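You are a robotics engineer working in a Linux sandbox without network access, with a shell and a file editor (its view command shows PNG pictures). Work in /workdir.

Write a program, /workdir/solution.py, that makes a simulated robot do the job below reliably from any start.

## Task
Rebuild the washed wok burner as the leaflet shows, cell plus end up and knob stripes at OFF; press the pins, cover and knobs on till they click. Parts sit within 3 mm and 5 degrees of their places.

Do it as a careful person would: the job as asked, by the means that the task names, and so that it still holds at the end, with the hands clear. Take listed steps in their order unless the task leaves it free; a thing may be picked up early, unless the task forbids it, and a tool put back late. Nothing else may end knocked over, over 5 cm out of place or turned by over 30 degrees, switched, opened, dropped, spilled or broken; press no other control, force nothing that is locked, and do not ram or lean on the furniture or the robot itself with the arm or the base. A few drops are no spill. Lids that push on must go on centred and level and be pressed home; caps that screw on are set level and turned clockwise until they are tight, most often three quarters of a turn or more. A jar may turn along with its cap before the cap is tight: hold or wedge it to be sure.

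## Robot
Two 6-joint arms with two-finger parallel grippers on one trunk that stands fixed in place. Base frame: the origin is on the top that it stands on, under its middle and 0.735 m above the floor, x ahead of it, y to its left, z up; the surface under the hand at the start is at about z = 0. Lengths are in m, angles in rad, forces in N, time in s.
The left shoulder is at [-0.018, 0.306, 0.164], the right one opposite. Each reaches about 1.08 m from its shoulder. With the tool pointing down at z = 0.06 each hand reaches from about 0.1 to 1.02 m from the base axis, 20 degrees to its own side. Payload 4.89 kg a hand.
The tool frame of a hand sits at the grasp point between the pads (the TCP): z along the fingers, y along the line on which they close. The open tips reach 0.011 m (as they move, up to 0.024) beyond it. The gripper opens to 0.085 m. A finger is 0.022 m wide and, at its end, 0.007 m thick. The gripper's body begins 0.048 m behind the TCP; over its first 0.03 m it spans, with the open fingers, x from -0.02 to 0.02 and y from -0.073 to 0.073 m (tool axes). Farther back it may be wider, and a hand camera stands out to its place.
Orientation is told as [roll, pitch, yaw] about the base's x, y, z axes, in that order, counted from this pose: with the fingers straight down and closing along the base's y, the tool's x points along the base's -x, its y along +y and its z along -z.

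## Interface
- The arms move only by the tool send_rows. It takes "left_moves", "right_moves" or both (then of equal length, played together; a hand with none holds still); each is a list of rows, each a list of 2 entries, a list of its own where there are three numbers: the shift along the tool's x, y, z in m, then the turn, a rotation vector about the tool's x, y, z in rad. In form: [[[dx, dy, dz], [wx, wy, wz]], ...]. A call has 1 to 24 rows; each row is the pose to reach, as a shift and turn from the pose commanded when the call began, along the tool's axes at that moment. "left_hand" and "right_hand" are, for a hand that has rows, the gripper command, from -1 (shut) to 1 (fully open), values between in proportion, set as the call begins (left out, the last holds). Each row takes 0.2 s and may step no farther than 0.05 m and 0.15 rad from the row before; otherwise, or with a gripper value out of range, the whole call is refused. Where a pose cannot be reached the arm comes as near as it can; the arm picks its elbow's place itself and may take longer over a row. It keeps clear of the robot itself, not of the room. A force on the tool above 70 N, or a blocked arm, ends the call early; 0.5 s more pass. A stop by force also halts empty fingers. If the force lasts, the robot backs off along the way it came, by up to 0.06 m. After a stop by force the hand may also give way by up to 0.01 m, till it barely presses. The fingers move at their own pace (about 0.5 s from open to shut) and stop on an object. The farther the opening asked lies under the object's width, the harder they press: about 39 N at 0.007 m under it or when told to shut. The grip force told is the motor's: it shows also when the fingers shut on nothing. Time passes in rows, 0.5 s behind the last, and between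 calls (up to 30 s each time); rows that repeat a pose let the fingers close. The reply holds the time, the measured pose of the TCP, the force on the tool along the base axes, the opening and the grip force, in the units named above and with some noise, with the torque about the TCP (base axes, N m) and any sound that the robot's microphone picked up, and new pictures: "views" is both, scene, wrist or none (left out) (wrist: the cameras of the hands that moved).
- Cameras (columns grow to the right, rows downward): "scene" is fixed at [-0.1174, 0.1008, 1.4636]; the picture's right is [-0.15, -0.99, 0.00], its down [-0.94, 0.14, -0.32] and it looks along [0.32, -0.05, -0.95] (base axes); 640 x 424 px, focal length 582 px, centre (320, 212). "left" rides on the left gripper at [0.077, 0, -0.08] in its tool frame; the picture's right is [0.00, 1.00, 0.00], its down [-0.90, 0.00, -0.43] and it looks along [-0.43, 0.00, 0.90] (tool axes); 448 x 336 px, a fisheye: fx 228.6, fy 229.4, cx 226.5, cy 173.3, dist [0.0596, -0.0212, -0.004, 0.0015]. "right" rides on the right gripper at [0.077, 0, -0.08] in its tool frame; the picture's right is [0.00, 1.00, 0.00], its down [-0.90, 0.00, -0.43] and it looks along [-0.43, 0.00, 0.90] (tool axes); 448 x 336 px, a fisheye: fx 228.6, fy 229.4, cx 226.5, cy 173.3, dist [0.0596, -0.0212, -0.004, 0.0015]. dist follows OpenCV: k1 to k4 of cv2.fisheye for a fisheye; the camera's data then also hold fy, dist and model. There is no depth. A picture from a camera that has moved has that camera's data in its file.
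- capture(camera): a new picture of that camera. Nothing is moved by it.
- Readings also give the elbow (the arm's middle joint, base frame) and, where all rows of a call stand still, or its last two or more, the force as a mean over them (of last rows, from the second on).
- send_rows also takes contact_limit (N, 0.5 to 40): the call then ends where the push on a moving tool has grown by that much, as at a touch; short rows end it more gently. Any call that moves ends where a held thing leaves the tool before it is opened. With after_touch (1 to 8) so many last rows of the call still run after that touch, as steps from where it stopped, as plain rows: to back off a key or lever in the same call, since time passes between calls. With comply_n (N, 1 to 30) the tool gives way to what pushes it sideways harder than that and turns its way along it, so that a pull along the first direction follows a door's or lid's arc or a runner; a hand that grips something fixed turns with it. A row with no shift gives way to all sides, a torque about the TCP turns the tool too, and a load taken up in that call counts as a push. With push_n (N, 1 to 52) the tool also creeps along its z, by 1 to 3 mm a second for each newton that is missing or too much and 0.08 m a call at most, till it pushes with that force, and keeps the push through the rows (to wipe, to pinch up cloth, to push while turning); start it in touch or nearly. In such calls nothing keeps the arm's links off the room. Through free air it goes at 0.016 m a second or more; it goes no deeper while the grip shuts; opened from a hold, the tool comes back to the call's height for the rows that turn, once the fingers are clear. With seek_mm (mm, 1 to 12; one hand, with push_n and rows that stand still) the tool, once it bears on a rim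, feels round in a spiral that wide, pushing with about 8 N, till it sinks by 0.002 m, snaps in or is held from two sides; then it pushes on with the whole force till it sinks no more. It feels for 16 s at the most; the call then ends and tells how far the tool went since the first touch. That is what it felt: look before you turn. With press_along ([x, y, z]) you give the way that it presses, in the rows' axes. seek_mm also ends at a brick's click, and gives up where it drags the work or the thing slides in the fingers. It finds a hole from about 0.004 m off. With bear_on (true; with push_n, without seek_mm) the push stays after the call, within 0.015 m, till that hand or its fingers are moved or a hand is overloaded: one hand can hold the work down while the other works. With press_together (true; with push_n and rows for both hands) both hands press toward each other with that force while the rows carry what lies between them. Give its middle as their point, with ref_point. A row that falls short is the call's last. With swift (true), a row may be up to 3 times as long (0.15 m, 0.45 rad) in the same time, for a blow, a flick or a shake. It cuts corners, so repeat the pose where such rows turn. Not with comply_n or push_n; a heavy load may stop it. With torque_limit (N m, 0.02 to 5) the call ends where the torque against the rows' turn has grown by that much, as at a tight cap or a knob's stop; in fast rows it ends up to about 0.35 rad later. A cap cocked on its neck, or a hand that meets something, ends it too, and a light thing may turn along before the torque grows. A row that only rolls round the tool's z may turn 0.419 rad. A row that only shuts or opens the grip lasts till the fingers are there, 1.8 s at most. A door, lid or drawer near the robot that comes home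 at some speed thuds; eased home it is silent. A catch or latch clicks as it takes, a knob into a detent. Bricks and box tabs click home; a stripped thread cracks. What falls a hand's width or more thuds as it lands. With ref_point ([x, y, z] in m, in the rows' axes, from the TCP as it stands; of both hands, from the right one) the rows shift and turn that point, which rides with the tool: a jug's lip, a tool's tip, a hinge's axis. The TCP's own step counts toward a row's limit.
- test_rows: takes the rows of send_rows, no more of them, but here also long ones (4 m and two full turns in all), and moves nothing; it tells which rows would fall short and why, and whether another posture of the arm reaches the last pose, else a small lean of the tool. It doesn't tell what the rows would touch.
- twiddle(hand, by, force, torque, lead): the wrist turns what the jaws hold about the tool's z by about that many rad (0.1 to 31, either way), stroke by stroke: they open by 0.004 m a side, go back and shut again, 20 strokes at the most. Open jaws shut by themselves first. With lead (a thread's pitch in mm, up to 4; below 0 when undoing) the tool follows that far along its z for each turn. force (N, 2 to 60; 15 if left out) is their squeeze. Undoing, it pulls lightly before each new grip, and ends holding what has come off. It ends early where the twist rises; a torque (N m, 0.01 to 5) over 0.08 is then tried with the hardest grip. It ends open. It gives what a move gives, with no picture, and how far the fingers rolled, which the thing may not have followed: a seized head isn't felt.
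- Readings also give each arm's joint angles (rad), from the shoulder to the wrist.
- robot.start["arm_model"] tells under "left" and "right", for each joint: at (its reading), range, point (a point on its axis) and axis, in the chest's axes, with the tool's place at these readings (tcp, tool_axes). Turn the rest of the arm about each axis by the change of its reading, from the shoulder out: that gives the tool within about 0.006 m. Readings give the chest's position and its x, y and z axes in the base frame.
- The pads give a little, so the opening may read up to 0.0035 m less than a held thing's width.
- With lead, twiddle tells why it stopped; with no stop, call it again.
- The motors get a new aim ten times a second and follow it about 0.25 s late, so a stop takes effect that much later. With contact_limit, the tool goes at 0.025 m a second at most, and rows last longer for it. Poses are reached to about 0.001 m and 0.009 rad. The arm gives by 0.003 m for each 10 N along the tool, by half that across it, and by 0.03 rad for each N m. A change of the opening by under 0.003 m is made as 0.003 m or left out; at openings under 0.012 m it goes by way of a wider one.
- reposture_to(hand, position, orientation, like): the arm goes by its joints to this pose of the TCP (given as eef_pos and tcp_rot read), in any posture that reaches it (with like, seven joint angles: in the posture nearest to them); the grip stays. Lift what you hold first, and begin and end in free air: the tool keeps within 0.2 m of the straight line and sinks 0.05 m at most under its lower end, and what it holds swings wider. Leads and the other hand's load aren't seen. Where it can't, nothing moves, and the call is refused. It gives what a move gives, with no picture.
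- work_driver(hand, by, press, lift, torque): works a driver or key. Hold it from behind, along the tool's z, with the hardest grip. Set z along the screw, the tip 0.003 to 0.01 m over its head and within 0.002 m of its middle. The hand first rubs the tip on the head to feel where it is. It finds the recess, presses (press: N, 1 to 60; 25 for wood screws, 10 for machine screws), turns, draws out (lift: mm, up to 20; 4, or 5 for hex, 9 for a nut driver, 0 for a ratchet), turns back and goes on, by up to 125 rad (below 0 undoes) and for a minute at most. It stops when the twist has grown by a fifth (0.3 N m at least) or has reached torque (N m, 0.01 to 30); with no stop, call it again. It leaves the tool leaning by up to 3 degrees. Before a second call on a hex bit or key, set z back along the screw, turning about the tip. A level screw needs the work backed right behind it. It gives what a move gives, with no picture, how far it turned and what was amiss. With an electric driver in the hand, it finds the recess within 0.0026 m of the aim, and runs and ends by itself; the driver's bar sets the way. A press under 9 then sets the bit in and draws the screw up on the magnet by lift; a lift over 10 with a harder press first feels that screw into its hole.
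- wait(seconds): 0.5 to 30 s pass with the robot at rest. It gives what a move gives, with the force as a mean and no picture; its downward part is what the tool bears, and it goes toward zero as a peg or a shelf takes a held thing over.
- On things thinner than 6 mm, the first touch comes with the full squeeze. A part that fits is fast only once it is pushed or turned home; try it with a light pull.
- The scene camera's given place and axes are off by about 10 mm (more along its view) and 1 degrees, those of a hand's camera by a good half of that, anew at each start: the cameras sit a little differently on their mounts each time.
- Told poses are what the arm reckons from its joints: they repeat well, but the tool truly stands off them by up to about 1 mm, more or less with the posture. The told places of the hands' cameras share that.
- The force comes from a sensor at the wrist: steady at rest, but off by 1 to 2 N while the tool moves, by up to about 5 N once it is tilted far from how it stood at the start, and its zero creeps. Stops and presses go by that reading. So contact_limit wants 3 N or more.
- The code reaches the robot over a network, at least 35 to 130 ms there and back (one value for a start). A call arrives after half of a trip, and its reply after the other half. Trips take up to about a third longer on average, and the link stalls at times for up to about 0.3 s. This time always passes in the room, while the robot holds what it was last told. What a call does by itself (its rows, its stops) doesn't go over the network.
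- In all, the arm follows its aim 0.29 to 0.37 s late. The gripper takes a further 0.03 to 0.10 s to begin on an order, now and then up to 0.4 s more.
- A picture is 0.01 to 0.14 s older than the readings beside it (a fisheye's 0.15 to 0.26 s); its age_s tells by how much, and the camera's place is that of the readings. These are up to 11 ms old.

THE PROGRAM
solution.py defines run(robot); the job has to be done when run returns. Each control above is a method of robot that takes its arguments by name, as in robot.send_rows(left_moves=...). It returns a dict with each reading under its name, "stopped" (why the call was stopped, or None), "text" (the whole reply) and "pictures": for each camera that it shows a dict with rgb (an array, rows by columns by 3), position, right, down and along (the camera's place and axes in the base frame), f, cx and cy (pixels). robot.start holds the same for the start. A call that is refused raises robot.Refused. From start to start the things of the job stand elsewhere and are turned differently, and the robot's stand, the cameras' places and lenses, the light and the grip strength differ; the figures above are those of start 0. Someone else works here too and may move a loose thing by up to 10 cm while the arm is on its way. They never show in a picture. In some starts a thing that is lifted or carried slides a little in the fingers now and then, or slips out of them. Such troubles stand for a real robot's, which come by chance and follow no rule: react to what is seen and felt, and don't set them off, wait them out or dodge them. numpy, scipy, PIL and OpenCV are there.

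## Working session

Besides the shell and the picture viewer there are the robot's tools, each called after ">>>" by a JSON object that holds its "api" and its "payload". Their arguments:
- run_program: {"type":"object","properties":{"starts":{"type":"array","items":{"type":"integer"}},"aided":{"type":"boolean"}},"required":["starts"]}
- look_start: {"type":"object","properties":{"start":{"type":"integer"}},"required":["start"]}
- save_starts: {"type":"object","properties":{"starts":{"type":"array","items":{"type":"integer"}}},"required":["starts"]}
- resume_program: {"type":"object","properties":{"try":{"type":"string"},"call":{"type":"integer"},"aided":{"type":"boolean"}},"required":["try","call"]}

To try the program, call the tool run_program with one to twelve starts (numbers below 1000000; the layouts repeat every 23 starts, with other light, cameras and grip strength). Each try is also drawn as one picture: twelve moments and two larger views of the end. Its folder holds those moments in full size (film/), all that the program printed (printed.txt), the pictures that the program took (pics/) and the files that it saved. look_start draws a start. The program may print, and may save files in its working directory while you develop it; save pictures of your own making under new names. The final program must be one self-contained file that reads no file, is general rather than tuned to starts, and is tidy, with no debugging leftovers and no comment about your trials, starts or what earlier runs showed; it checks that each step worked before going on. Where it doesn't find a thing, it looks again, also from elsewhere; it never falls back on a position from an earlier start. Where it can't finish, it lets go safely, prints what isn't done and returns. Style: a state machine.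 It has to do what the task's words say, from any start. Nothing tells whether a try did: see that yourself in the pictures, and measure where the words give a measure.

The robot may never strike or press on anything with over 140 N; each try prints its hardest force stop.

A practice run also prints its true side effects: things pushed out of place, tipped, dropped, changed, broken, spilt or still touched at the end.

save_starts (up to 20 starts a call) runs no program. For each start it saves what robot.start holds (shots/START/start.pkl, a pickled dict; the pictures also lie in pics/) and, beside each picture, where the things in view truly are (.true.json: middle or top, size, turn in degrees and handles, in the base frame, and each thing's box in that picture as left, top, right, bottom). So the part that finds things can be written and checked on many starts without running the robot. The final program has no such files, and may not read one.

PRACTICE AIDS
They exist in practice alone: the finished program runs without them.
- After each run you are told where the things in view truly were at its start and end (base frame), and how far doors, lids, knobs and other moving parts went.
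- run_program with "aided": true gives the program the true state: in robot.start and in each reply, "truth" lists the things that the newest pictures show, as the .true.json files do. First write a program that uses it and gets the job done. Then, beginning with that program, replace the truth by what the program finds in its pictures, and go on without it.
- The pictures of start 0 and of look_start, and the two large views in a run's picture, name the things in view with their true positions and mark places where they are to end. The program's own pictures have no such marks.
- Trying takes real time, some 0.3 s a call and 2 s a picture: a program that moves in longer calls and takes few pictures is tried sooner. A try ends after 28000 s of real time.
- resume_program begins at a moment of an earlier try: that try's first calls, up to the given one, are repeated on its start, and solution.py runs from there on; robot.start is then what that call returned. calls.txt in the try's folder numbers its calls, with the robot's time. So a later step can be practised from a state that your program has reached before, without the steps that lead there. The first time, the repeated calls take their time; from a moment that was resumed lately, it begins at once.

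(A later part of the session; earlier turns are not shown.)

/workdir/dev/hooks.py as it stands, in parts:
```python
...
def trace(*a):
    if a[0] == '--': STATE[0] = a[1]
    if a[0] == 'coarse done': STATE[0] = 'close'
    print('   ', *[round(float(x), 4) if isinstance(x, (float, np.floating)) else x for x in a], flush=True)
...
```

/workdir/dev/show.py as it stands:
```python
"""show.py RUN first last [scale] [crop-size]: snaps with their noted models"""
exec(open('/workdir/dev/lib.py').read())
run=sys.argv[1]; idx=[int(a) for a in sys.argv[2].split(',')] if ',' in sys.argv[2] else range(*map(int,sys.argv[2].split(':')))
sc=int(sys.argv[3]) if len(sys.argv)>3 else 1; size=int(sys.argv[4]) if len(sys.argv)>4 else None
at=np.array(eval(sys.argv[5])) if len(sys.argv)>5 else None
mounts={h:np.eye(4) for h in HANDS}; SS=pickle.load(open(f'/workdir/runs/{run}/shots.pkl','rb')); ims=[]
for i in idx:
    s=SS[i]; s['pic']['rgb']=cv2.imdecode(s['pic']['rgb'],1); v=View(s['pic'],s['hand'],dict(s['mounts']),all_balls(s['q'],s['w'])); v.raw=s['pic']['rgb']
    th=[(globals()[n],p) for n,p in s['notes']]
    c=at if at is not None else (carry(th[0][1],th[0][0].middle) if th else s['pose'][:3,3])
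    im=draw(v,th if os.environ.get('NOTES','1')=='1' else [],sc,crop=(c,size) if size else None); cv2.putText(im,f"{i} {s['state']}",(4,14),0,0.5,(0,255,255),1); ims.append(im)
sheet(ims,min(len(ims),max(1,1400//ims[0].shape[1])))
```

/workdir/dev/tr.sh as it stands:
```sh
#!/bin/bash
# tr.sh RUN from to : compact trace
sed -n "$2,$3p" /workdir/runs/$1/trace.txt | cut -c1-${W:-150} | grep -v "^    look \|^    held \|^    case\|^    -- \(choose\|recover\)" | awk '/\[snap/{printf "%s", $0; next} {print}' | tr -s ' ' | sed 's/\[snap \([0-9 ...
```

View /workdir/pics/a.png

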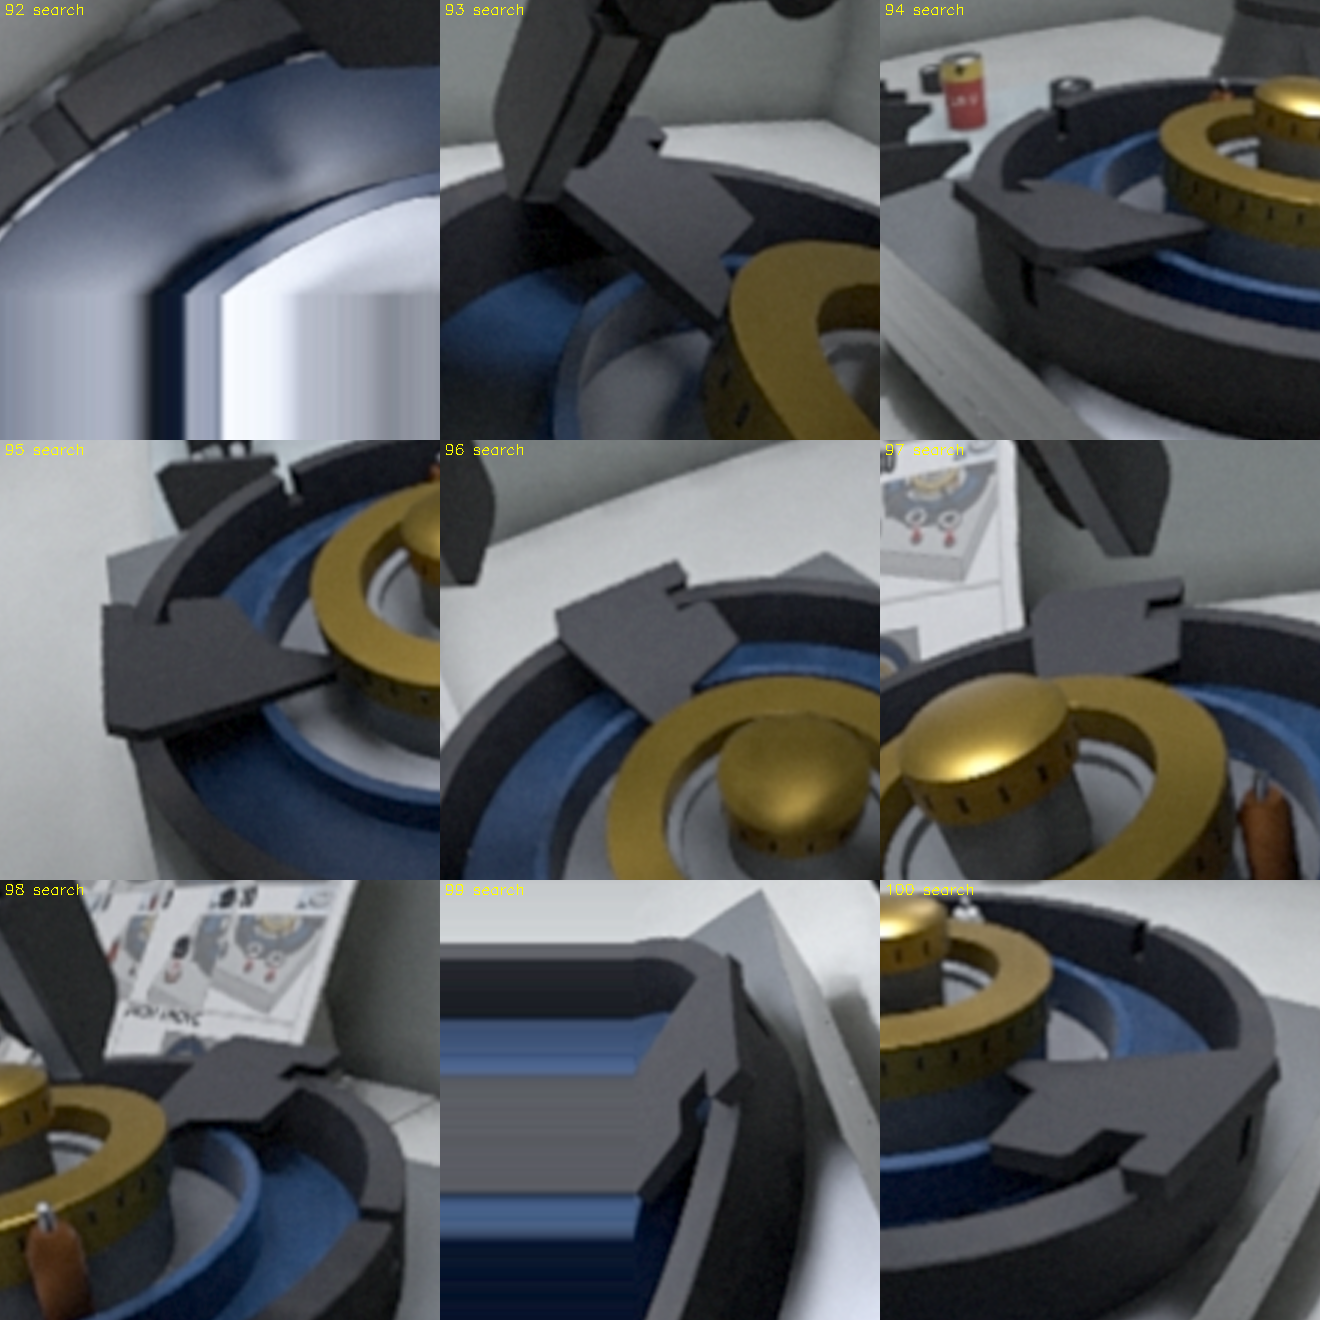

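```bash
cd /workdir; cat src/e_vision*
```

```text
# ---------------------------------------------------------------- pictures

def ramp(values, low, high):
    return np.clip((values - low) / (high - low), 0, 1)


def flat_grid(xs, ys, height=0.0):
    return np.stack(np.broadcast_arrays(np.asarray(xs)[None, :], np.asarray(ys)[:, None], height), -1)


def nearby(reach, step):
    offsets = np.arange(-reach, reach + step / 2, step)
    return flat_grid(offsets, offsets).reshape(-1, 3)


def sample(image, pixels):
    pixels = np.asarray(pixels, np.float32)
    flat = pixels.reshape(-1, pixels.shape[-2], 2)
    values = cv2.remap(image, flat, None, cv2.INTER_LINEAR, borderMode=cv2.BORDER_REPLICATE)
    return values.reshape(pixels.shape[:-1] + image.shape[2:])


def grain(image, floor):
    """Edge directions as doubled angles, near length 1 wherever the edge is above the floor."""
    dx, dy = (cv2.Sobel(image, -1, *order, scale=1 / 8) for order in ((1, 0), (0, 1)))
    xx, yy, xy = (product @ np.full(3, 1 / 3, np.float32) for product in (dx * dx, dy * dy, dx * dy))
    return np.dstack([xx - yy, 2 * xy]) / (xx + yy + floor ** 2)[..., None]


def doubled(directions):
    x, y = directions[..., 0], directions[..., 1]
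    return np.stack([x * x - y * y, 2 * x * y], -1)


class View:
    """A hand camera's picture, with white balance and exposure taken out."""

    def __init__(self, picture, hand, mounts, robot_balls):
        self.hand, self.mounts, self.robot_balls = hand, mounts, robot_balls
        self.told = shift(*picture['position'])
        axes = np.column_stack([picture[axis] for axis in ('right', 'down', 'along')])
        self.told[:3, :3] = Rotation.from_matrix(axes).as_matrix()
        self.focal = np.array([picture['f'], picture['fy']])
        self.centre = np.array([picture['cx'], picture['cy']])
        self.bend = [*picture['dist'][::-1], 1]
        image = cv2.GaussianBlur(picture['rgb'].astype(np.float32), (0, 0), 0.7)
        some = image[::4, ::4].reshape(-1, 3)
        level = some.mean(1)
        pale = some[(level > np.percentile(level, 55)) & (level < np.percentile(level, 90))]
        self.image = image / np.median(pale, 0)
        self.grain = grain(self.image, 0.018)
        self.depth, self.depth_mount = None, None

    @property
    def pose(self):
        return self.told @ self.mounts[self.hand]

    @property
    def eye(self):
        return self.pose[:3, 3]

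    def carried(self, move):
        """This view as if the camera and all that it shows had been moved."""
        view = copy.copy(self)
        view.told, view.robot_balls = move @ self.told, placed(move, self.robot_balls)
        return view

    def project(self, points):
        local = carry(inverse(self.pose), points)
        radius = norm(local[..., :2]) + 1e-12
        angle = np.arctan2(radius, local[..., 2])
        scale = angle * np.polyval(self.bend, np.minimum(angle, 1.3) ** 2) / radius
        return self.centre + self.focal * local[..., :2] * scale[..., None]

    def robot_depth(self):
        """For every other pixel, how far off the robot's own body is."""
        if self.depth_mount is not self.mounts[self.hand]:
            rows, columns = self.image.shape[:2]
            flat = (np.dstack(np.meshgrid(np.arange(0, columns, 2), np.arange(0, rows, 2)))
                    - self.centre) / self.focal
            angles = np.linspace(0, 1.3, 50)
            angle = np.interp(norm(flat), angles * np.polyval(self.bend, angles ** 2), angles)
            rays = np.dstack([unit(flat) * np.sin(angle)[..., None], np.cos(angle)])
            rays = rays.astype(np.float32)
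            self.depth = np.where(norm(flat) < 1.1, 9, 0).astype(np.float32)
            for *centre, radius in placed(inverse(self.pose), self.robot_balls):
                distance, radius = norm(centre), radius + 1.2 * MM
                if centre[2] > 0 and distance > radius + 0.01:
                    hit = rays @ np.float32(centre) > math.sqrt(distance ** 2 - radius ** 2)
                    self.depth[hit & (self.depth > distance - radius)] = distance - radius
            self.depth_mount = self.mounts[self.hand]
        return self.depth

    def sees(self, points):
        """The points' pixels, and which of them are in the picture and not behind the robot."""
        pixels = self.project(points)
        limit = np.array(self.image.shape[1::-1]) - 4
        inside = np.all((pixels > 3) & (pixels < limit), -1)
        cells = (np.clip(pixels, 0, limit) / 2 + 0.5).astype(int)
        return pixels, inside & (self.robot_depth()[cells[..., 1], cells[..., 0]] > norm(points - self.eye))

    def remoteness(self, points, hiders):
        """How far off the points are; those behind something or at the picture's border count as farther."""
        pixels, seen = self.sees(points)
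        border = np.minimum(pixels, self.image.shape[1::-1] - pixels).min(-1)
        extra = 0.15 * ramp(-border, -30, 0) + 0.2 * hiders.hide(points + 0.006 * UP, self.eye)
        return np.where(seen, norm(points - self.eye) + extra, math.inf)

    def outline(self, model, pose, hiders=None):
        """A thing's visible edge points, their pixels, normals and pixel shifts per metre."""
        points, tangents, contour = model.outline(carry(inverse(pose), self.eye))
        points, tangents = carry(pose, points), tangents @ pose[:3, :3].T
        pixels, seen = self.sees(points)
        if hiders is not None and seen.any():
            seen[seen] = ~hiders.hide(points[seen], self.eye)
        points, pixels, tangents, contour = points[seen], pixels[seen], tangents[seen], contour[seen]
        slopes = (self.project(points[:, None] + 1e-5 * np.eye(3)) - pixels[:, None]) / 1e-5
        normals = unit(np.einsum('ni,nij->nj', tangents, slopes))[:, ::-1] * [1, -1]
        return points, pixels, normals, slopes, contour

    def nearest_edges(self, pixels, normals, reach):
        """How far along each normal an edge lies, and how strong it is."""
        offsets = np.arange(-reach - 1, reach + 1.1, 0.5)
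        line = pixels[:, None] + normals[:, None] * offsets[:, None]
        values = sample(self.image, line)
        slope = norm(values[:, 2:] - values[:, :-2]) / math.sqrt(3)
        before, middle, after, offsets = slope[:, :-2], slope[:, 1:-1], slope[:, 2:], offsets[2:-2]
        aligned = (sample(self.grain, line[:, 2:-2]) * doubled(normals)[:, None]).sum(-1)
        peaks = np.where((middle >= before) & (middle > after) & (aligned > 0.15), middle, 0)
        pick = np.arange(len(pixels)), np.argmax(np.sqrt(peaks) * np.exp(-(offsets / reach) ** 2), 1)
        bend = np.minimum(before[pick] - 2 * middle[pick] + after[pick], -1e-6)
        fine = np.clip((before[pick] - after[pick]) / bend, -1, 1) / 4
        return offsets[pick[1]] + fine, peaks[pick]


def nudged(pose, pivot, change):
    """The pose after a shift and a turn about a pivot, both along the base's axes."""
    return shift(*pivot) @ twist(change) @ shift(*-pivot) @ pose


def fit(model, pose, views, slack, hiders=None, reaches=(5, 3, 2, 1.5), axes=None, calibrate=False):
    """Moves a pose until the model's edges lie on those in the views.

    slack tells how far the pose may be off: in m along, then in rad about, the given axes.
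    With calibrate, the mount of the views' camera is fitted too.
    """
    axes = np.eye(3) if axes is None else axes
    both = np.kron(np.eye(2), axes)
    stiffness = 1 / np.r_[slack, [5 * MM] * 3, [0.012] * 3][:12 if calibrate else 6] ** 2
    total = np.zeros(len(stiffness))
    for reach in reaches:
        pivot = carry(pose, model.middle)
        rows, misses, weights = [], [], []
        for view in views:
            points, pixels, normals, slopes, contour = view.outline(model, pose, hiders)
            if len(points) < 6:
                continue
            miss, strength = view.nearest_edges(pixels, normals, reach)
            pull = np.einsum('nij,nj->ni', slopes, normals)
            row = np.hstack([pull, np.cross(points - pivot, pull)]) @ both
            if calibrate:
                camera = np.hstack([pull, np.cross(points - view.eye, pull)])
                row = np.hstack([row, -camera @ np.kron(np.eye(2), view.pose[:3, :3])])
            rows.append(row)
            misses.append(miss)
            weights.append(ramp(strength, 0.005, 0.05) * np.where(contour | (reach < 2.5), 1, 0.4))
        if not rows:
            break
        rows, misses, weights = np.vstack(rows), np.hstack(misses), np.hstack(weights)
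        step = np.zeros(len(stiffness))
        for width in np.array([0.8, 0.5, 0.3, 0.25]) * reach:
            trust = weights / (1 + ((misses - rows @ step) / width) ** 2)
            step = np.linalg.solve(rows.T * trust @ rows + np.diag(stiffness),
                                   rows.T @ (trust * misses) - stiffness * total)
        total += step
        pose = nudged(pose, pivot, both @ step[:6])
        if calibrate:
            views[0].mounts[views[0].hand] = views[0].mounts[views[0].hand] @ twist(step[6:])
    return pose


def match(model, pose, views, hiders=None):
    """The share of a thing's visible edges that the views bear out, each within its own error."""
    found = looked = 0
    for view in views:
        _, pixels, normals, slopes, contour = view.outline(model, pose, hiders)
        if len(pixels) >= 6:
            miss, strength = view.nearest_edges(pixels, normals, 2.5)
            misses = miss - nearby(0.6 * MM, 0.6 * MM) @ np.einsum('nij,nj->in', slopes, normals)
            weight = np.where(contour, 1, 0.3)
            found += (ramp(-np.abs(misses), -1.3, -0.6) @ (weight * ramp(strength, 0.006, 0.024))).max()
            looked += weight.sum()
    return found / (looked + 10)


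def best_shift(model, pose, views, shifts, hiders=None):
    """Tries small shifts of a pose; gives the best one's score and pose."""
    scores, looked = np.zeros(len(shifts)), 10
    for view in views:
        _, pixels, normals, slopes, contour = view.outline(model, pose, hiders)
        if len(pixels) >= 6:
            every = slice(None, None, len(pixels) // 120 + 1)
            tried = pixels[every] + np.tensordot(shifts, slopes[every], (1, 1))
            weight = np.where(contour[every], 1, 0.3)
            scores += np.tensordot(sample(view.grain, tried), doubled(normals[every]) * weight[:, None])
            looked += weight.sum()
    best = np.argmax(scores)
    return scores[best] / looked, shift(*shifts[best]) @ pose
```

```bash
cd /workdir; cat > dev/ts.sh <<'E'
#!/bin/bash
# ts.sh RUN from to : only the search results and troubles
sed -n "$2,$3p" /workdir/runs/$1/trace.txt | awk '/\[snap/{s=$2; next} /TAKEN|^Trouble|    plan |confirm|    grip|^    [a-z ]* 0\.[0-9]* \[/{print "#" s, $0}' | tr -s ' ' | sed 's/Trouble with the//; s/support arm/arm/; s/stopped on its way.*tool/SLIP/; s/(array.*//' | cut -c1-110 | uniq
E
chmod +x dev/ts.sh; dev/ts.sh 018_start133 470 860; echo; dev/ts.sh 018_start131 1001 1160
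```

```text
# Trouble made: dropped arm 4 of 14 [ 481. -153. 175.]
#  arm: the right arm was SLIP
#95 arm 0.71 [ 476. -174. 16.] 1.43 TAKEN
#95 plan arm right 6.4 lean 0.6 0.028 True
#96 confirm [-2.2 0.5 -0. ] 0.28
#96  arm: it is no longer where it was
#101 arm 0.69 [ 415. -243. 39.] 0.13 TAKEN
#101 arm 0.68 [ 414. -243. 39.] 0.13 TAKEN
#101 plan arm left 5.7 lean 0.4 0.028 True
#102 confirm [-1.4 0.1 0. ] 0.65
#103 confirm [ 0.5 -0.1 0. ] 0.64
#103 grip 0.006 [-0.5 -3.2 -0.1] 26.0
#103 lift 0.006 [-0.1 -1.2 -2.1] [0.2, -0.1, 0.07] None | 
#106 open 0.014 [ 0.5 -1.4 -0.4] None | 
#107 plan arm left 1.4 lean 0.0 0.028 True
#108 confirm [-0.4 0.9 0. ] 0.25
#108  arm: it is no longer where it was
#113 arm 0.62 [ 426. -140. 38.] 0.21 TAKEN
#113 plan arm left 2.1 lean 0.0 0.028 True
#114 confirm [-0.9 -0.4 0. ] 0.63
#115 confirm [-0. -0.3 -0. ] 0.67
#115 grip 0.006 [-0.4 -1.7 0.4] 26.4
#115 lift 0.006 [ 0. -0.6 -1.6] [0.1, -0.01, 0.0] None | 
#118 open 0.014 [-0.6 -0.3 0.2] None | 
#119 plan arm right 1.0 lean 0.53 0.085 
#120 confirm [-0.1 -1.9 0. ] 0.5
#121 confirm [-0.3 0.9 0. ] 0.32
#121  arm: it is no longer where it was
#125 arm 0.67 [ 415. -216. 25.] 1.57 TAKEN
#125 arm 0.66 [ 415. -216. 25.] 1.57 TAKEN
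#125 plan arm right 5.3 lean 0.83 0.085 
#126 confirm [ 0.4 -0.3 0. ] 0.69
#127 confirm [ 0.2 -0.3 0. ] 0.63
#127 grip 0.072 [-2.2 0.4 1.9] 26.3
#127 lift 0.072 [-1.8 0. -3. ] [0.18, -0.24, -0.15] None | 
#129 open 0.0804 [ 2. -1. -0.4] None | 
#129 plan arm right 2.3 lean 0.0 0.028 True
#130 confirm [ 0.6 -0.2 0. ] 0.81
#131 confirm [0.2 0. 0. ] 0.69
#131 grip 0.006 [ 0.3 0.1 -0.4] 26.8
#131 lift 0.006 [ 0. -0.1 -1.8] [0.03, -0.01, 0.0] None | 
#134 open 0.014 [ 0.7 -0.4 0. ] None | 
#135 plan arm right 4.8 lean 0.97 0.085 
#136 confirm [ 0.3 -0.1 0. ] 0.76
#137 confirm [0.3 0.8 0. ] 0.66
#137 grip 0.072 [-2. -0.2 -1.1] 26.8
#137 lift 0.072 [-1.9 -0.1 -2.8] [0.15, -0.21, -0.14] None | 
#139 open 0.0792 [ 1.5 -1.9 -0.7] None | 
#139 plan arm right 0.6 lean 0.4 0.085 
#140 confirm [-0. -0.1 -0. ] 0.79
#141 confirm [ 0.3 0.1 -0. ] 0.72
#141 grip 0.072 [ 0.5 -0.7 2.3] 26.8
#141 lift 0.072 [ 0.7 -0.8 -1.6] [0.1, 0.05, -0.03] None | 
#143 open 0.0792 [ 0.8 -0.3 0.2] None | 
#143 plan arm right 5.7 lean 0.4 0.028 True
#144 confirm [ 0.8 -1.1 -0. ] 0.72
#145 confirm [ 0.2 -0.3 0. ] 0.69
#145 grip 0.006 [ 0.3 -0.5 -0.3] 26.9
#145 lift 0.006 [ 1.3 -0.9 -2. ] [0.15, 0.13, 0.02] None | 
#148 open 0.014 [ 0. 0.1 -0.4] None | 
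#149 plan arm right 6.3 lean 1.81 0.072 
#150 confirm [ 0.1 -0.4 0. ] 0.78
#151 confirm [-0.1 0. 0. ] 0.71
#151 grip 0.0 [-0.9 0.1 -0.5] 21.5
#151  arm: the fingers did not close on it
#156 arm 0.71 [ 385. -402. 6.] 1.75 TAKEN
#156 plan arm right 8.0 lean 1.55 0.072 
#157 confirm [ 0.2 -0.3 0. ] 0.75
#158 confirm [0.2 0.1 0. ] 0.65
#158 grip 0.0 [ 0.9 -0.2 4.9] 17.4
#158  arm: the fingers did not close on it
#163 arm 0.68 [ 402. -400. 6.] 1.74 TAKEN
#163 plan arm right 7.6 lean 1.54 0.072 
#164 confirm [ 0.9 0.2 -0. ] 0.07
#164  arm: it is no longer where it was

# Trouble made: dropped arm 1 of 16 [ 374. -136. 150.]
#  arm: the left arm was SLIP
#170 arm 0.7 [ 338. -168. 40.] 0.14 TAKEN
#170 plan arm left 2.3 lean 0.0 0.028 True
#171 confirm [-0.3 -1.2 -0. ] 0.71
#172 confirm [-0.2 0.4 -0. ] 0.54
#172 grip 0.0061 [0.1 0.1 1. ] 35.2
#172 lift 0.0061 [ 0.3 -0.3 -1.6] [0.05, 0.02, -0.04] None | 
#175 open 0.014 [-0.2 -0.6 0. ] None | 
#176 plan arm right 2.6 lean 0.0 0.028 True
#177 confirm [-0.1 0.6 0. ] 0.69
#178 confirm [0.1 0.3 0. ] 0.75
#178 grip 0.0061 [ 0.9 -1.7 1.1] 35.5
#178 lift 0.0061 [ 1.5 -0.9 -1.5] [0.14, 0.2, 0.0] None | 
#181 open 0.014 [ 0.9 -1.2 0.6] None | 
#182 plan arm left 2.9 lean 0.0 0.028 True
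#183 confirm [-0.1 0.6 0. ] 0.25
#183  arm: it is no longer where it was
#188 arm 0.74 [ 338. -164. 40.] 0.0 TAKEN
#188 plan arm left 2.6 lean 0.0 0.028 True
#189 confirm [ 0.7 0.3 -0. ] 0.59
#190 confirm [-0.6 0. -0. ] 0.55
#190 grip 0.0061 [-0.2 -0.9 0.5] 35.6
#190 lift 0.0061 [ 0.2 -0.3 -1.1] [0.04, 0.0, -0.06] None | 
#193 open 0.014 [ 0.1 -0.5 -0.2] None | 
#194 plan arm left 5.4 lean 0.77 0.085 
#195 confirm [-2.3 -1.5 -0. ] 0.79
#196 confirm [-0.1 0.2 0. ] 0.74
#196 grip 0.072 [-2.7 -1.1 4.7] 35.8
#196 lift 0.072 [-2.9 -1.9 1.1] [0.19, -0.04, 0.12] None | 
```

```bash
cd /workdir; dev/ts.sh 018_start130 540 2200 | head -40; W=170 dev/tr.sh 018_start130 245 275; dev/ts.sh 018_start134 603 1800
```

```text
# Trouble made: dropped cell cover 10 of 20 [ 424. -101. 203.]
#  cell cover: the right arm was SLIP
#111 cell cover 0.56 [ 458. -118. 95.] 0.55 
#111 cell cover 0.54 [ 457. -119. 94.] 2.59 
#113 cell cover 0.53 [ 458. -119. 95.] 0.55 
#113 cell cover 0.52 [ 457. -119. 94.] 2.59 
#121 cell cover 0.53 [ 458. -118. 95.] 0.56 
#121 cell cover 0.51 [ 457. -119. 94.] 2.59 
#133 cell cover 0.53 [ 458. -118. 95.] 0.55 
#148 cell cover 0.53 [ 458. -118. 95.] 0.55 TAKEN
#148  cell cover: there is no way to grip it
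#155 cell cover 0.59 [ 457. -119. 93.] 2.61 TAKEN
#155 cell cover 0.59 [ 458. -119. 94.] 0.54 TAKEN
#155  cell cover: there is no way to grip it
#160 cell cover 0.61 [ 457. -119. 93.] 2.56 TAKEN
#160  cell cover: there is no way to grip it
#165 cell cover 0.5 [ 458. -118. 95.] 0.54 
#165 cell cover 0.48 [ 457. -118. 93.] 2.61 
#166 cell cover 0.5 [ 458. -118. 95.] 0.55 
#166 cell cover 0.49 [ 458. -118. 95.] 0.55 
#174 cell cover 0.5 [ 458. -118. 95.] 0.55 
#186 cell cover 0.51 [ 458. -118. 95.] 0.55 
#186 cell cover 0.5 [ 458. -118. 95.] 0.55 
#198 cell cover 0.51 [ 458. -118. 95.] 0.55 TAKEN
#198 cell cover 0.5 [ 458. -118. 95.] 0.55 TAKEN
#198  cell cover: there is no way to grip it
 watch [-0.1 -0.2 0.1] [-0.1 -0.2 0. ]
 #52 watch [-0. -0.2 0.1] [0. 0. 0.1]
 -- insert 270.1
 in [-0.24 0.73 0.6 ] [ 0.1 -0.2 -2.1] 0.0343 TOUCH | 
 -- release 275.3
 open 0.0429 [0. 0. 0.3] None | 
 -- check 278.2
 #53 seated burner head [0.66, 0.54, 0.25, 0.17] [-0.1 0.2 0.3] [0.1 0.1 0. ] 0.1
 Next: flame ring
 -- reach 279.7
 plan flame ring right 6.1 lean 0.0 0.039 True
Trouble with the flame ring: the right arm was stopped on its way: out of reach
 Next: flame ring
 -- reach 304.7
 plan flame ring right 6.2 lean 0.0 0.039 True
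 #54 confirm [-1.3 0.4 0. ] 0.75
 -- take 326.2
 down None [-0.0326 -0.4308 0.1626] [-0.1 0. 0.3]
 #55 confirm [-0. -0.2 0. ] 0.61
 grip 0.0176 [ 0. -0.8 0.8] 31.9
# Trouble made: dropped cell 14 of 20 [256. 136. 244.]
#  cell: the left arm was SLIP
#120 cell 0.55 [303. 93. 110.] 0.93 
#141  cell: it was not found
#143  cell: the right arm was stopped on its way: out of reach
#145  cell: the right arm was stopped on its way: out of reach
#150 calibrate left 0.7802 [0.3728 0.0585] -0.0929
#160 calibrate right 0.7692 [0.3732 0.0582] -0.0919
#164 calibrate left 0.769 [0.3729 0.0584] -0.0923
#164 calibrate right 0.7697 [0.3732 0.0582] -0.0919
#164 cell cover 0.93 [ 534. -183. 10.] 0.0 TAKEN
#164 knob 0.88 [ 238. -280. 20.] 0.0 TAKEN
#164 knob 0.86 [ 106. -215. 12.] 0.0 TAKEN
#164 bezel 0.82 [ 238. -212. 20.] 0.0 TAKEN
#164 bezel 0.78 [ 238. -140. 20.] 0.0 TAKEN
```

```bash
cd /workdir; cat src/b_motion*; sed -n 95,264p src/a_core*
```

```text
# ---------------------------------------------------------------- moving the arms

OPEN = 0.085
GIVE = 0.0003          # m that the arm gives for each N along the tool
LINK_GAP = 0.034
HAND_GAP = 0.012
TRAVEL_GAP = 0.02
NO_BALLS = np.zeros((0, 4))
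PARKED = np.array([0, -0.45, 1.1, 0.65, TURN / 4, 0])


class Trouble(Exception):
    """A step did not work out; the state machine decides what to try next."""


class Arms:
    """Plans and runs the arms' moves and keeps their latest readings."""

    def __init__(self, robot):
        self.robot = robot
        self.reply = robot.start
        self.load = {hand: NO_BALLS for hand in HANDS}
        self.random = np.random.default_rng(0)
        self.clicked = False

    def pose(self, hand):
        pose = shift(*self.reply[hand + '_eef_pos'])
        pose[:3, :3] = Rotation.from_euler('xyz', self.reply[hand + '_tcp_rot']).as_matrix()
        return pose @ DOWN

    def joints(self, hand):
        return np.delete(np.array(self.reply[hand + '_joint angles']), 2)

    def parked(self, hand):
        return np.abs(self.joints(hand) - PARKED).max() < 0.05

    def width(self, hand):
        return self.reply[hand + '_width']

    def bearing(self, hand):
        """The upward force on the tool."""
        return self.reply[hand + '_wrist_force'][2]

    def force(self, hand):  # dev
        return np.array(self.reply[hand + '_wrist_force'])  # dev
  # dev
    def tool_balls(self, hand, width=None):
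        fingers = finger_balls(self.width(hand) if width is None else width)
        return np.vstack([PALM_BALLS, fingers, self.load[hand]])

    def gauge(self, hand, things, walls, other_joints):
        """A function that gives the gap to the things, and the gap to spare to the walls and the robot itself.

        It takes joint angles, the tool's balls and more of them that may come near the things.
        """
        things, walls, other = Solids(things), Solids(walls), OTHER[hand]
        others = np.vstack([body_balls(other, other_joints, self.tool_balls(other)), FOOT_BALLS - [0, 0, 0, 0.006]])

        def gaps(q, tool_balls, exempt=NO_BALLS):
            body = body_balls(hand, q, np.vstack([tool_balls, exempt]))
            links = min(ball_gap(body[ARM_WRIST:], body[:ARM_ROOT]), ball_gap(body[4:], others), walls.gap(body[8:ARM_END]))
            rest = min(ball_gap(body[8:], MAST_BALLS), walls.gap(body[4:]))
            spare = min(links - LINK_GAP, rest - HAND_GAP, wrist_ahead(q) - 0.115)
            return things.gap(body[8:len(body) - len(exempt)]), spare
        return gaps

    def route(self, hand, start, goal, gaps):
        """Joint waypoints from the start to the goal that keep clear, or None."""
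        least = np.minimum(np.minimum(gaps(start), gaps(goal)) - 0.004, [TRAVEL_GAP, 0])

        def clear(path):
            steps = spread(path, 0.04)
            return all(np.all(gaps(q) >= least) for q in steps[::5] + steps)

        def raised(q, height):
            return joints_for(hand, shift(z=height) @ tool_pose(hand, q))

        if clear([start, goal]):
            return [start, goal]
        tops = [tool_pose(hand, q)[2, 3] for q in (start, goal)]
        for height in (0, 0.04, 0.1, 0.2):
            path = [start, raised(start, max(tops) + height - tops[0]),
                    raised(goal, max(tops) + height - tops[1]), goal]
            if all(q is not None for q in path) and clear(path):
                return path
        for attempt in range(300):
            vias = [start + (goal - start) * share + self.detour(0.2 + attempt / 400)
                    for share in ((0.5,), (0.1, 0.9))[attempt % 2]]
            path = [start, *np.clip(vias, JOINT_LOW, JOINT_HIGH), goal]
            if clear(path):
                return path
        return None

    def detour(self, size):
        """A random change of the joints that keeps the tool's lean."""
        pan, lift, elbow = self.random.normal(0, size, 3)
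        return np.array([pan, lift, elbow, lift + elbow, 0, 0])

    def rows(self, hand, poses):
        here = self.pose(hand)
        return [[part.tolist() for part in between(here, pose)] for pose in poses]

    def send(self, hand, poses, width=None, **options):
        """Runs the poses as rows and tells why they were stopped, if they were."""
        if width is not None:
            options[hand + '_hand'] = float(np.clip(2 * width / OPEN - 1, -1, 1))
        for first in range(0, len(poses), 24):
            options[hand + '_moves'] = self.rows(hand, poses[first:first + 24])
            try:
                self.reply = self.robot.send_rows(**options)
            except self.robot.Refused as refusal:
                raise Trouble(f'a move was refused: {refusal}') from refusal
            self.clicked |= 'snap' in self.reply['text']
            if self.reply['stopped']:
                return self.reply['stopped']
            if 'out of reach' in self.reply['text']:
                return 'out of reach'
        return None

    def line(self, hand, goal, step=0.04, rest=1, **options):
        """Moves the tool straight to a pose."""
        here = self.pose(hand)
        move, spin = between(here, goal)
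        count = max(1, math.ceil(max(norm(move) / step, norm(spin) / 0.13)))
        poses = [here @ twist(np.r_[move, spin] * i / count) for i in range(1, count + 1)]
        return self.send(hand, poses + [goal] * rest, **options)

    def grip(self, hand, width, rest=3):
        return self.send(hand, [self.pose(hand)] * rest, width=width)

    def follow(self, hand, path, rest=2, **options):
        """Moves the arm along joint waypoints, setting off and arriving gently."""
        offset = self.pose(hand) @ inverse(tool_pose(hand, path[0]))
        fine = [offset @ tool_pose(hand, q) for q in spread(path, 0.008)]
        steps = [between(a, b) for a, b in zip(fine, fine[1:])]
        way = np.cumsum([0] + [max(norm(move) / 0.04, norm(spin) / 0.13) for move, spin in steps])
        marks = np.linspace(0.35, way[-1] - 0.3, math.ceil(way[-1] + 0.35)) if way[-1] > 0.7 else []
        poses = [fine[i] for i in np.searchsorted(way, marks)]
        return self.send(hand, poses + [fine[-1]] * (rest + 1), **options)


def spread(path, step):
    """The joint path with points no farther apart than the step."""
    points = [path[0]]
    for a, b in zip(path, path[1:]):
        points += list(np.linspace(a, b, math.ceil(np.abs(b - a).max() / step) + 1)[1:])
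    return points

BASE = np.array([0.06, 0.42, 0.164])
UPPER, FORE, WRIST, SIDE, HAND = 0.425, 0.392, 0.100, 0.134, 0.242
MIRROR = {'left': np.eye(4), 'right': np.diag([1.0, -1.0, 1.0, 1.0])}
JOINT_LOW = np.array([-2.9, -1.6, 0.33, -1.1, 0.35, -2.98])
JOINT_HIGH = np.array([2.9, 1.9, 2.82, 4.7, 2.8, 2.98])


def link_frames(hand, q):
    """Frames of the shoulder, the upper arm, the forearm, the wrist and the tool."""
    shoulder = MIRROR[hand] @ shift(*BASE) @ turn(2, -q[0])
    upper = shoulder @ turn(1, q[1])
    fore = upper @ shift(z=UPPER) @ turn(1, q[2])
    wrist = fore @ shift(z=FORE) @ turn(1, -q[3])
    tool = (wrist @ shift(WRIST, -SIDE) @ turn(0, q[4] - math.pi / 2) @ turn(2, q[5])
            @ DOWN @ shift(z=HAND) @ MIRROR[hand])
    return shoulder, upper, fore, wrist, tool


def tool_pose(hand, q):
    return link_frames(hand, q)[-1]


def wrist_ahead(q):
    """How far the wrist is ahead of the shoulder's axis; near zero the arm may flip over."""
    return UPPER * math.sin(q[1]) + FORE * math.sin(q[1] + q[2]) + WRIST * math.cos(q[1] + q[2] - q[3])


def joints_for(hand, pose):
    """The elbow-up joint angles for a tool pose, or None where it is out of reach."""
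    pose = MIRROR[hand] @ pose @ MIRROR[hand]
    x, y, z = pose[:3, 3] - pose[:3, 2] * HAND - BASE
    radius = math.hypot(x, y)
    if radius < SIDE + 0.02:
        return None
    pan = -math.atan2(y, x) - math.asin(SIDE / radius)
    local = turn(2, pan) @ pose @ DOWN
    pitch = math.atan2(local[0, 2], local[2, 2])
    ahead = math.sqrt(radius ** 2 - SIDE ** 2) - WRIST * math.cos(pitch)
    z += WRIST * math.sin(pitch)
    cosine = (ahead ** 2 + z ** 2 - UPPER ** 2 - FORE ** 2) / (2 * UPPER * FORE)
    if abs(cosine) >= 1:
        return None
    elbow = math.acos(cosine)
    lift = math.atan2(ahead, z) - math.atan2(FORE * math.sin(elbow), UPPER + FORE * cosine)
    q = np.array([pan, lift, elbow, lift + elbow - pitch,
                  math.acos(np.clip(local[1, 2], -1, 1)), math.atan2(local[1, 0], local[1, 1])])
    return q if np.all((q > JOINT_LOW) & (q < JOINT_HIGH)) else None


# ---------------------------------------------------------------- the robot's body as balls

def balls(a, b, radius, count):
    return [[*point, radius] for point in np.linspace(a, b, count)]


ARM_BALLS = [np.array(link) * MM for link in (
    balls((0, 0, -100), (0, 0, 20), 62, 4),
    balls((0, -38, 0), (0, -158, 0), 61, 4) + balls((0, -138, 50), (0, -138, 400), 52, 9),
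    balls((0, -27, 0), (0, -147, 0), 57, 4) + balls((0, -7, 60), (0, -7, 390), 42, 9),
    balls((0, 13, 0), (0, -127, 0), 42, 5) + balls((20, -134, 0), (110, -134, 0), 42, 3))]
ARM_ROOT, ARM_WRIST, ARM_END = 17, 30, 38
PALM_BALLS = np.array(
    balls((0, 0, -262), (0, 0, -170), 42, 4) + balls((0, 0, -145), (0, 0, -115), 39, 2)
    + balls((0, -25, -68), (0, 25, -68), 22, 3) + balls((-42, -8, -93), (-42, 8, -93), 16, 2)
    + balls((-42, 0, -108), (50, 0, -108), 17, 2) + balls((72, 0, -98), (84, 0, -97), 19, 2)) * MM
FOOT_BALLS = np.array(balls((0, 0, 0), (0, 0, 0), 52, 1) + balls((0, 0, 40), (0, 0, 70), 35, 2)) * MM
MAST_BALLS = np.array(balls((-60, 0, 95), (68, 0, 95), 31, 6) + balls((-15, 0, 130), (-100, 0, 800), 35, 18)
                      + balls((-100, -50, 850), (-100, 50, 850), 100, 2)) * MM
TRUNK_BALLS = np.vstack([FOOT_BALLS, MAST_BALLS])


def fingertip(width):
    """How far the fingertips reach beyond the TCP at this opening."""
    return 0.0248 - 2.5 * (width - 0.012) ** 2


@functools.lru_cache
def finger_balls(width):
    side, tip = width / 2 / MM, fingertip(width) / MM
    finger = [ball for x in (-8, 0, 8) for ball in
              balls((x, side + 3.5, tip - 3.5), (x, side + 3.5, tip - 34), 3.5, 5)
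              + balls((x, side + 9, tip - 10), (x, side + 9, tip - 34), 3.7, 4)]
    for x in (-7, 7):
        finger += balls((x, side + 10, tip - 46), (x, side + 20, tip - 54), 12, 2)
        finger += balls((x, side + 22, tip - 62), (x, 40 + side / 3, -68), 14, 2)
        finger += balls((x * 1.6, side + 4, tip - 49), (x * 1.6, 9 + side / 3, -50), 9, 2)
    finger = np.array(finger) * MM
    return np.vstack([finger, finger * [1, -1, 1, 1]])


def placed(pose, some_balls):
    return np.column_stack([carry(pose, some_balls[:, :3]), some_balls[:, 3]])


def body_balls(hand, q, tool_balls):
    return np.vstack([placed(frame, link) for frame, link
                      in zip(link_frames(hand, q), ARM_BALLS + [tool_balls])])


def ball_gap(a, b):
    squares = (a[:, :3] ** 2).sum(1)[:, None] + (b[:, :3] ** 2).sum(1) - 2 * a[:, :3] @ b[:, :3].T
    return (np.sqrt(np.maximum(squares, 0)) - a[:, 3:] - b[:, 3]).min()


# ---------------------------------------------------------------- things as boxes and tubes

def box(low, high):
    """A solid: its pose, its half sizes and, for a tube, the middle radius of its wall."""
    low, high = np.array(low) * MM, np.array(high) * MM
    return shift(*(low + high) / 2), (high - low) / 2, -1.0


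def tube(inner, outer, bottom, top, x=0, y=0):
    wall = (outer - inner) / 2 if inner else outer
    return (shift(x * MM, y * MM, (bottom + top) / 2 * MM),
            np.array([wall, wall, (top - bottom) / 2]) * MM, (outer - wall) * MM)


def moved(pose, solids):
    return [(pose @ place, half, middle) for place, half, middle in solids]


class Solids:
    """Answers distance and line-of-sight questions for many solids at once."""

    def __init__(self, solids):
        self.solids = solids
        places, halves, self.middle = (np.array(column) for column in zip(*solids))
        self.axes = np.ascontiguousarray(places[:, :3, :3].T)
        self.offset = np.einsum('sij,si->js', places[:, :3, :3], places[:, :3, 3])[:, None]
        self.half, self.round = halves.T[:, None], self.middle >= 0

    def local(self, points):
        """The points in each solid's frame, by axis, point and solid."""
        return points @ self.axes - self.offset

    def distances(self, points):
        x, y, z = np.abs(self.local(points))
        x, y = np.where(self.round, np.abs(np.sqrt(x * x + y * y) - self.middle), x), np.where(self.round, -1, y)
        over = np.array([x, y, z]) - self.half
        return np.sqrt((np.maximum(over, 0) ** 2).sum(0)) + np.minimum(over.max(0), 0)

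    def distance(self, points):
        return self.distances(points).min(1)

    def around(self, points, reach):
        """The first solid and those that come within reach of the points."""
        near = self.distances(points).min(0) < reach
        return Solids(self.solids[:1] + list(itertools.compress(self.solids[1:], near[1:])))

    def gap(self, some_balls):
        return (self.distance(some_balls[:, :3]) - some_balls[:, 3]).min()

    def hide(self, points, eye):
        """Which of the points can't be seen from the eye."""
        if len(points) > 2000:
            return np.hstack([self.hide(some, eye) for some in np.array_split(points, len(points) // 1000)])
        start = self.local(points).astype(np.float32)
        ray = self.local(eye[None]).astype(np.float32) - start + 1e-9
        half = np.copysign(np.float32(self.half - 0.3 * MM), ray)
        near, far = (-half - start) / ray, (half - start) / ray
        enter = np.maximum(np.where(self.round, near[2], near.max(0)), 0)
        leave = np.minimum(np.where(self.round, far[2], far.min(0)), 1)
        start, ray = start[:2], ray[:2]
        closest = np.clip(-(start * ray).sum(0) / (ray * ray).sum(0), enter, leave)
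        least, first, last = (np.sqrt(((start + ray * t) ** 2).sum(0)) for t in (closest, enter, leave))
        wall = self.half[0] - 0.3 * MM
        in_wall = (least < self.middle + wall) & (np.maximum(first, last) > self.middle - wall)
        return ((enter < leave) & (in_wall | ~self.round)).any(1)
```

```bash
cd /workdir; grep -n -i "reach" runs/018_start130/calls.txt | cut -c1-400 | head; grep -n -i "reach" runs/018_start134/calls.txt | cut -c1-400 | head; sed -n 150,160p runs/018_start130/calls.txt | cut -c1-200; grep -l "out of reach" runs/*/trace.txt; dev/ts.sh 018_start134 1800 3500 | tail -22
```

```text
150 339.0 s send_rows
151 339.1 s capture
152 341.9 s send_rows
153 343.5 s send_rows
154 345.0 s send_rows
155 347.1 s send_rows
156 347.2 s capture
157 350.6 s send_rows
158 350.7 s capture
159 351.9 s send_rows
160 354.0 s send_rows
runs/012_start0/trace.txt
runs/012_start1/trace.txt
runs/012_start12/trace.txt
runs/016_start38/trace.txt
runs/018_start130/trace.txt
runs/018_start134/trace.txt
# bezel 0.78 [ 238. -140. 20.] 0.0 TAKEN
# bezel 0.78 [ 238. -140. 20.] 0.0 
# cell cover 0.53 [ 240. -210. 25.] 0.0 
# bezel 0.44 [ 533. -183. 10.] 0.21 
#173 knob 0.9 [ 238. -280. 20.] 0.0 TAKEN
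#173 knob 0.89 [ 105. -215. 12.] 0.0 TAKEN
#173 cell cover 0.86 [ 534. -183. 10.] 0.0 TAKEN
#173 bezel 0.84 [ 238. -212. 20.] 0.0 TAKEN
#173 bezel 0.83 [ 238. -140. 20.] 0.0 TAKEN
#173 bezel 0.82 [ 238. -140. 20.] 0.0 
#189 cell 0.54 [304. 92. 110.] 0.93 
#189 cell 0.53 [304. 92. 110.] 0.92 
#201 cell 0.52 [304. 92. 110.] 0.92 
#201 cell 0.52 [304. 92. 109.] 0.93 
#213 cell 0.52 [304. 92. 110.] 0.92 TAKEN
#213 cell 0.52 [304. 92. 109.] 0.93 TAKEN
#213 plan cell right 2.9 lean 0.2 0.055 True
#214 confirm [ 0.4 -0.3 -0. ] 0.55
#215 confirm [-2.1 1. -0. ] 0.41
#215 grip 0.0328 [-0.4 -2. -0.8] 31.1
#215 lift 0.0328 [-0.9 -0.5 -2. ] [0.04, 0.09, 0.0] None | 
#218 open 0.041 [ 0.4 -0.8 0. ] None | 
```

```bash
cd /workdir; export OMP_NUM_THREADS=1 OPENBLAS_NUM_THREADS=1; NOTES=0 python3 dev/show.py 018_start130 109,110,111,112,153,154,155,160 3 340 "[0.458,-0.118,0.095]" && echo ok
```

```text
ok
```

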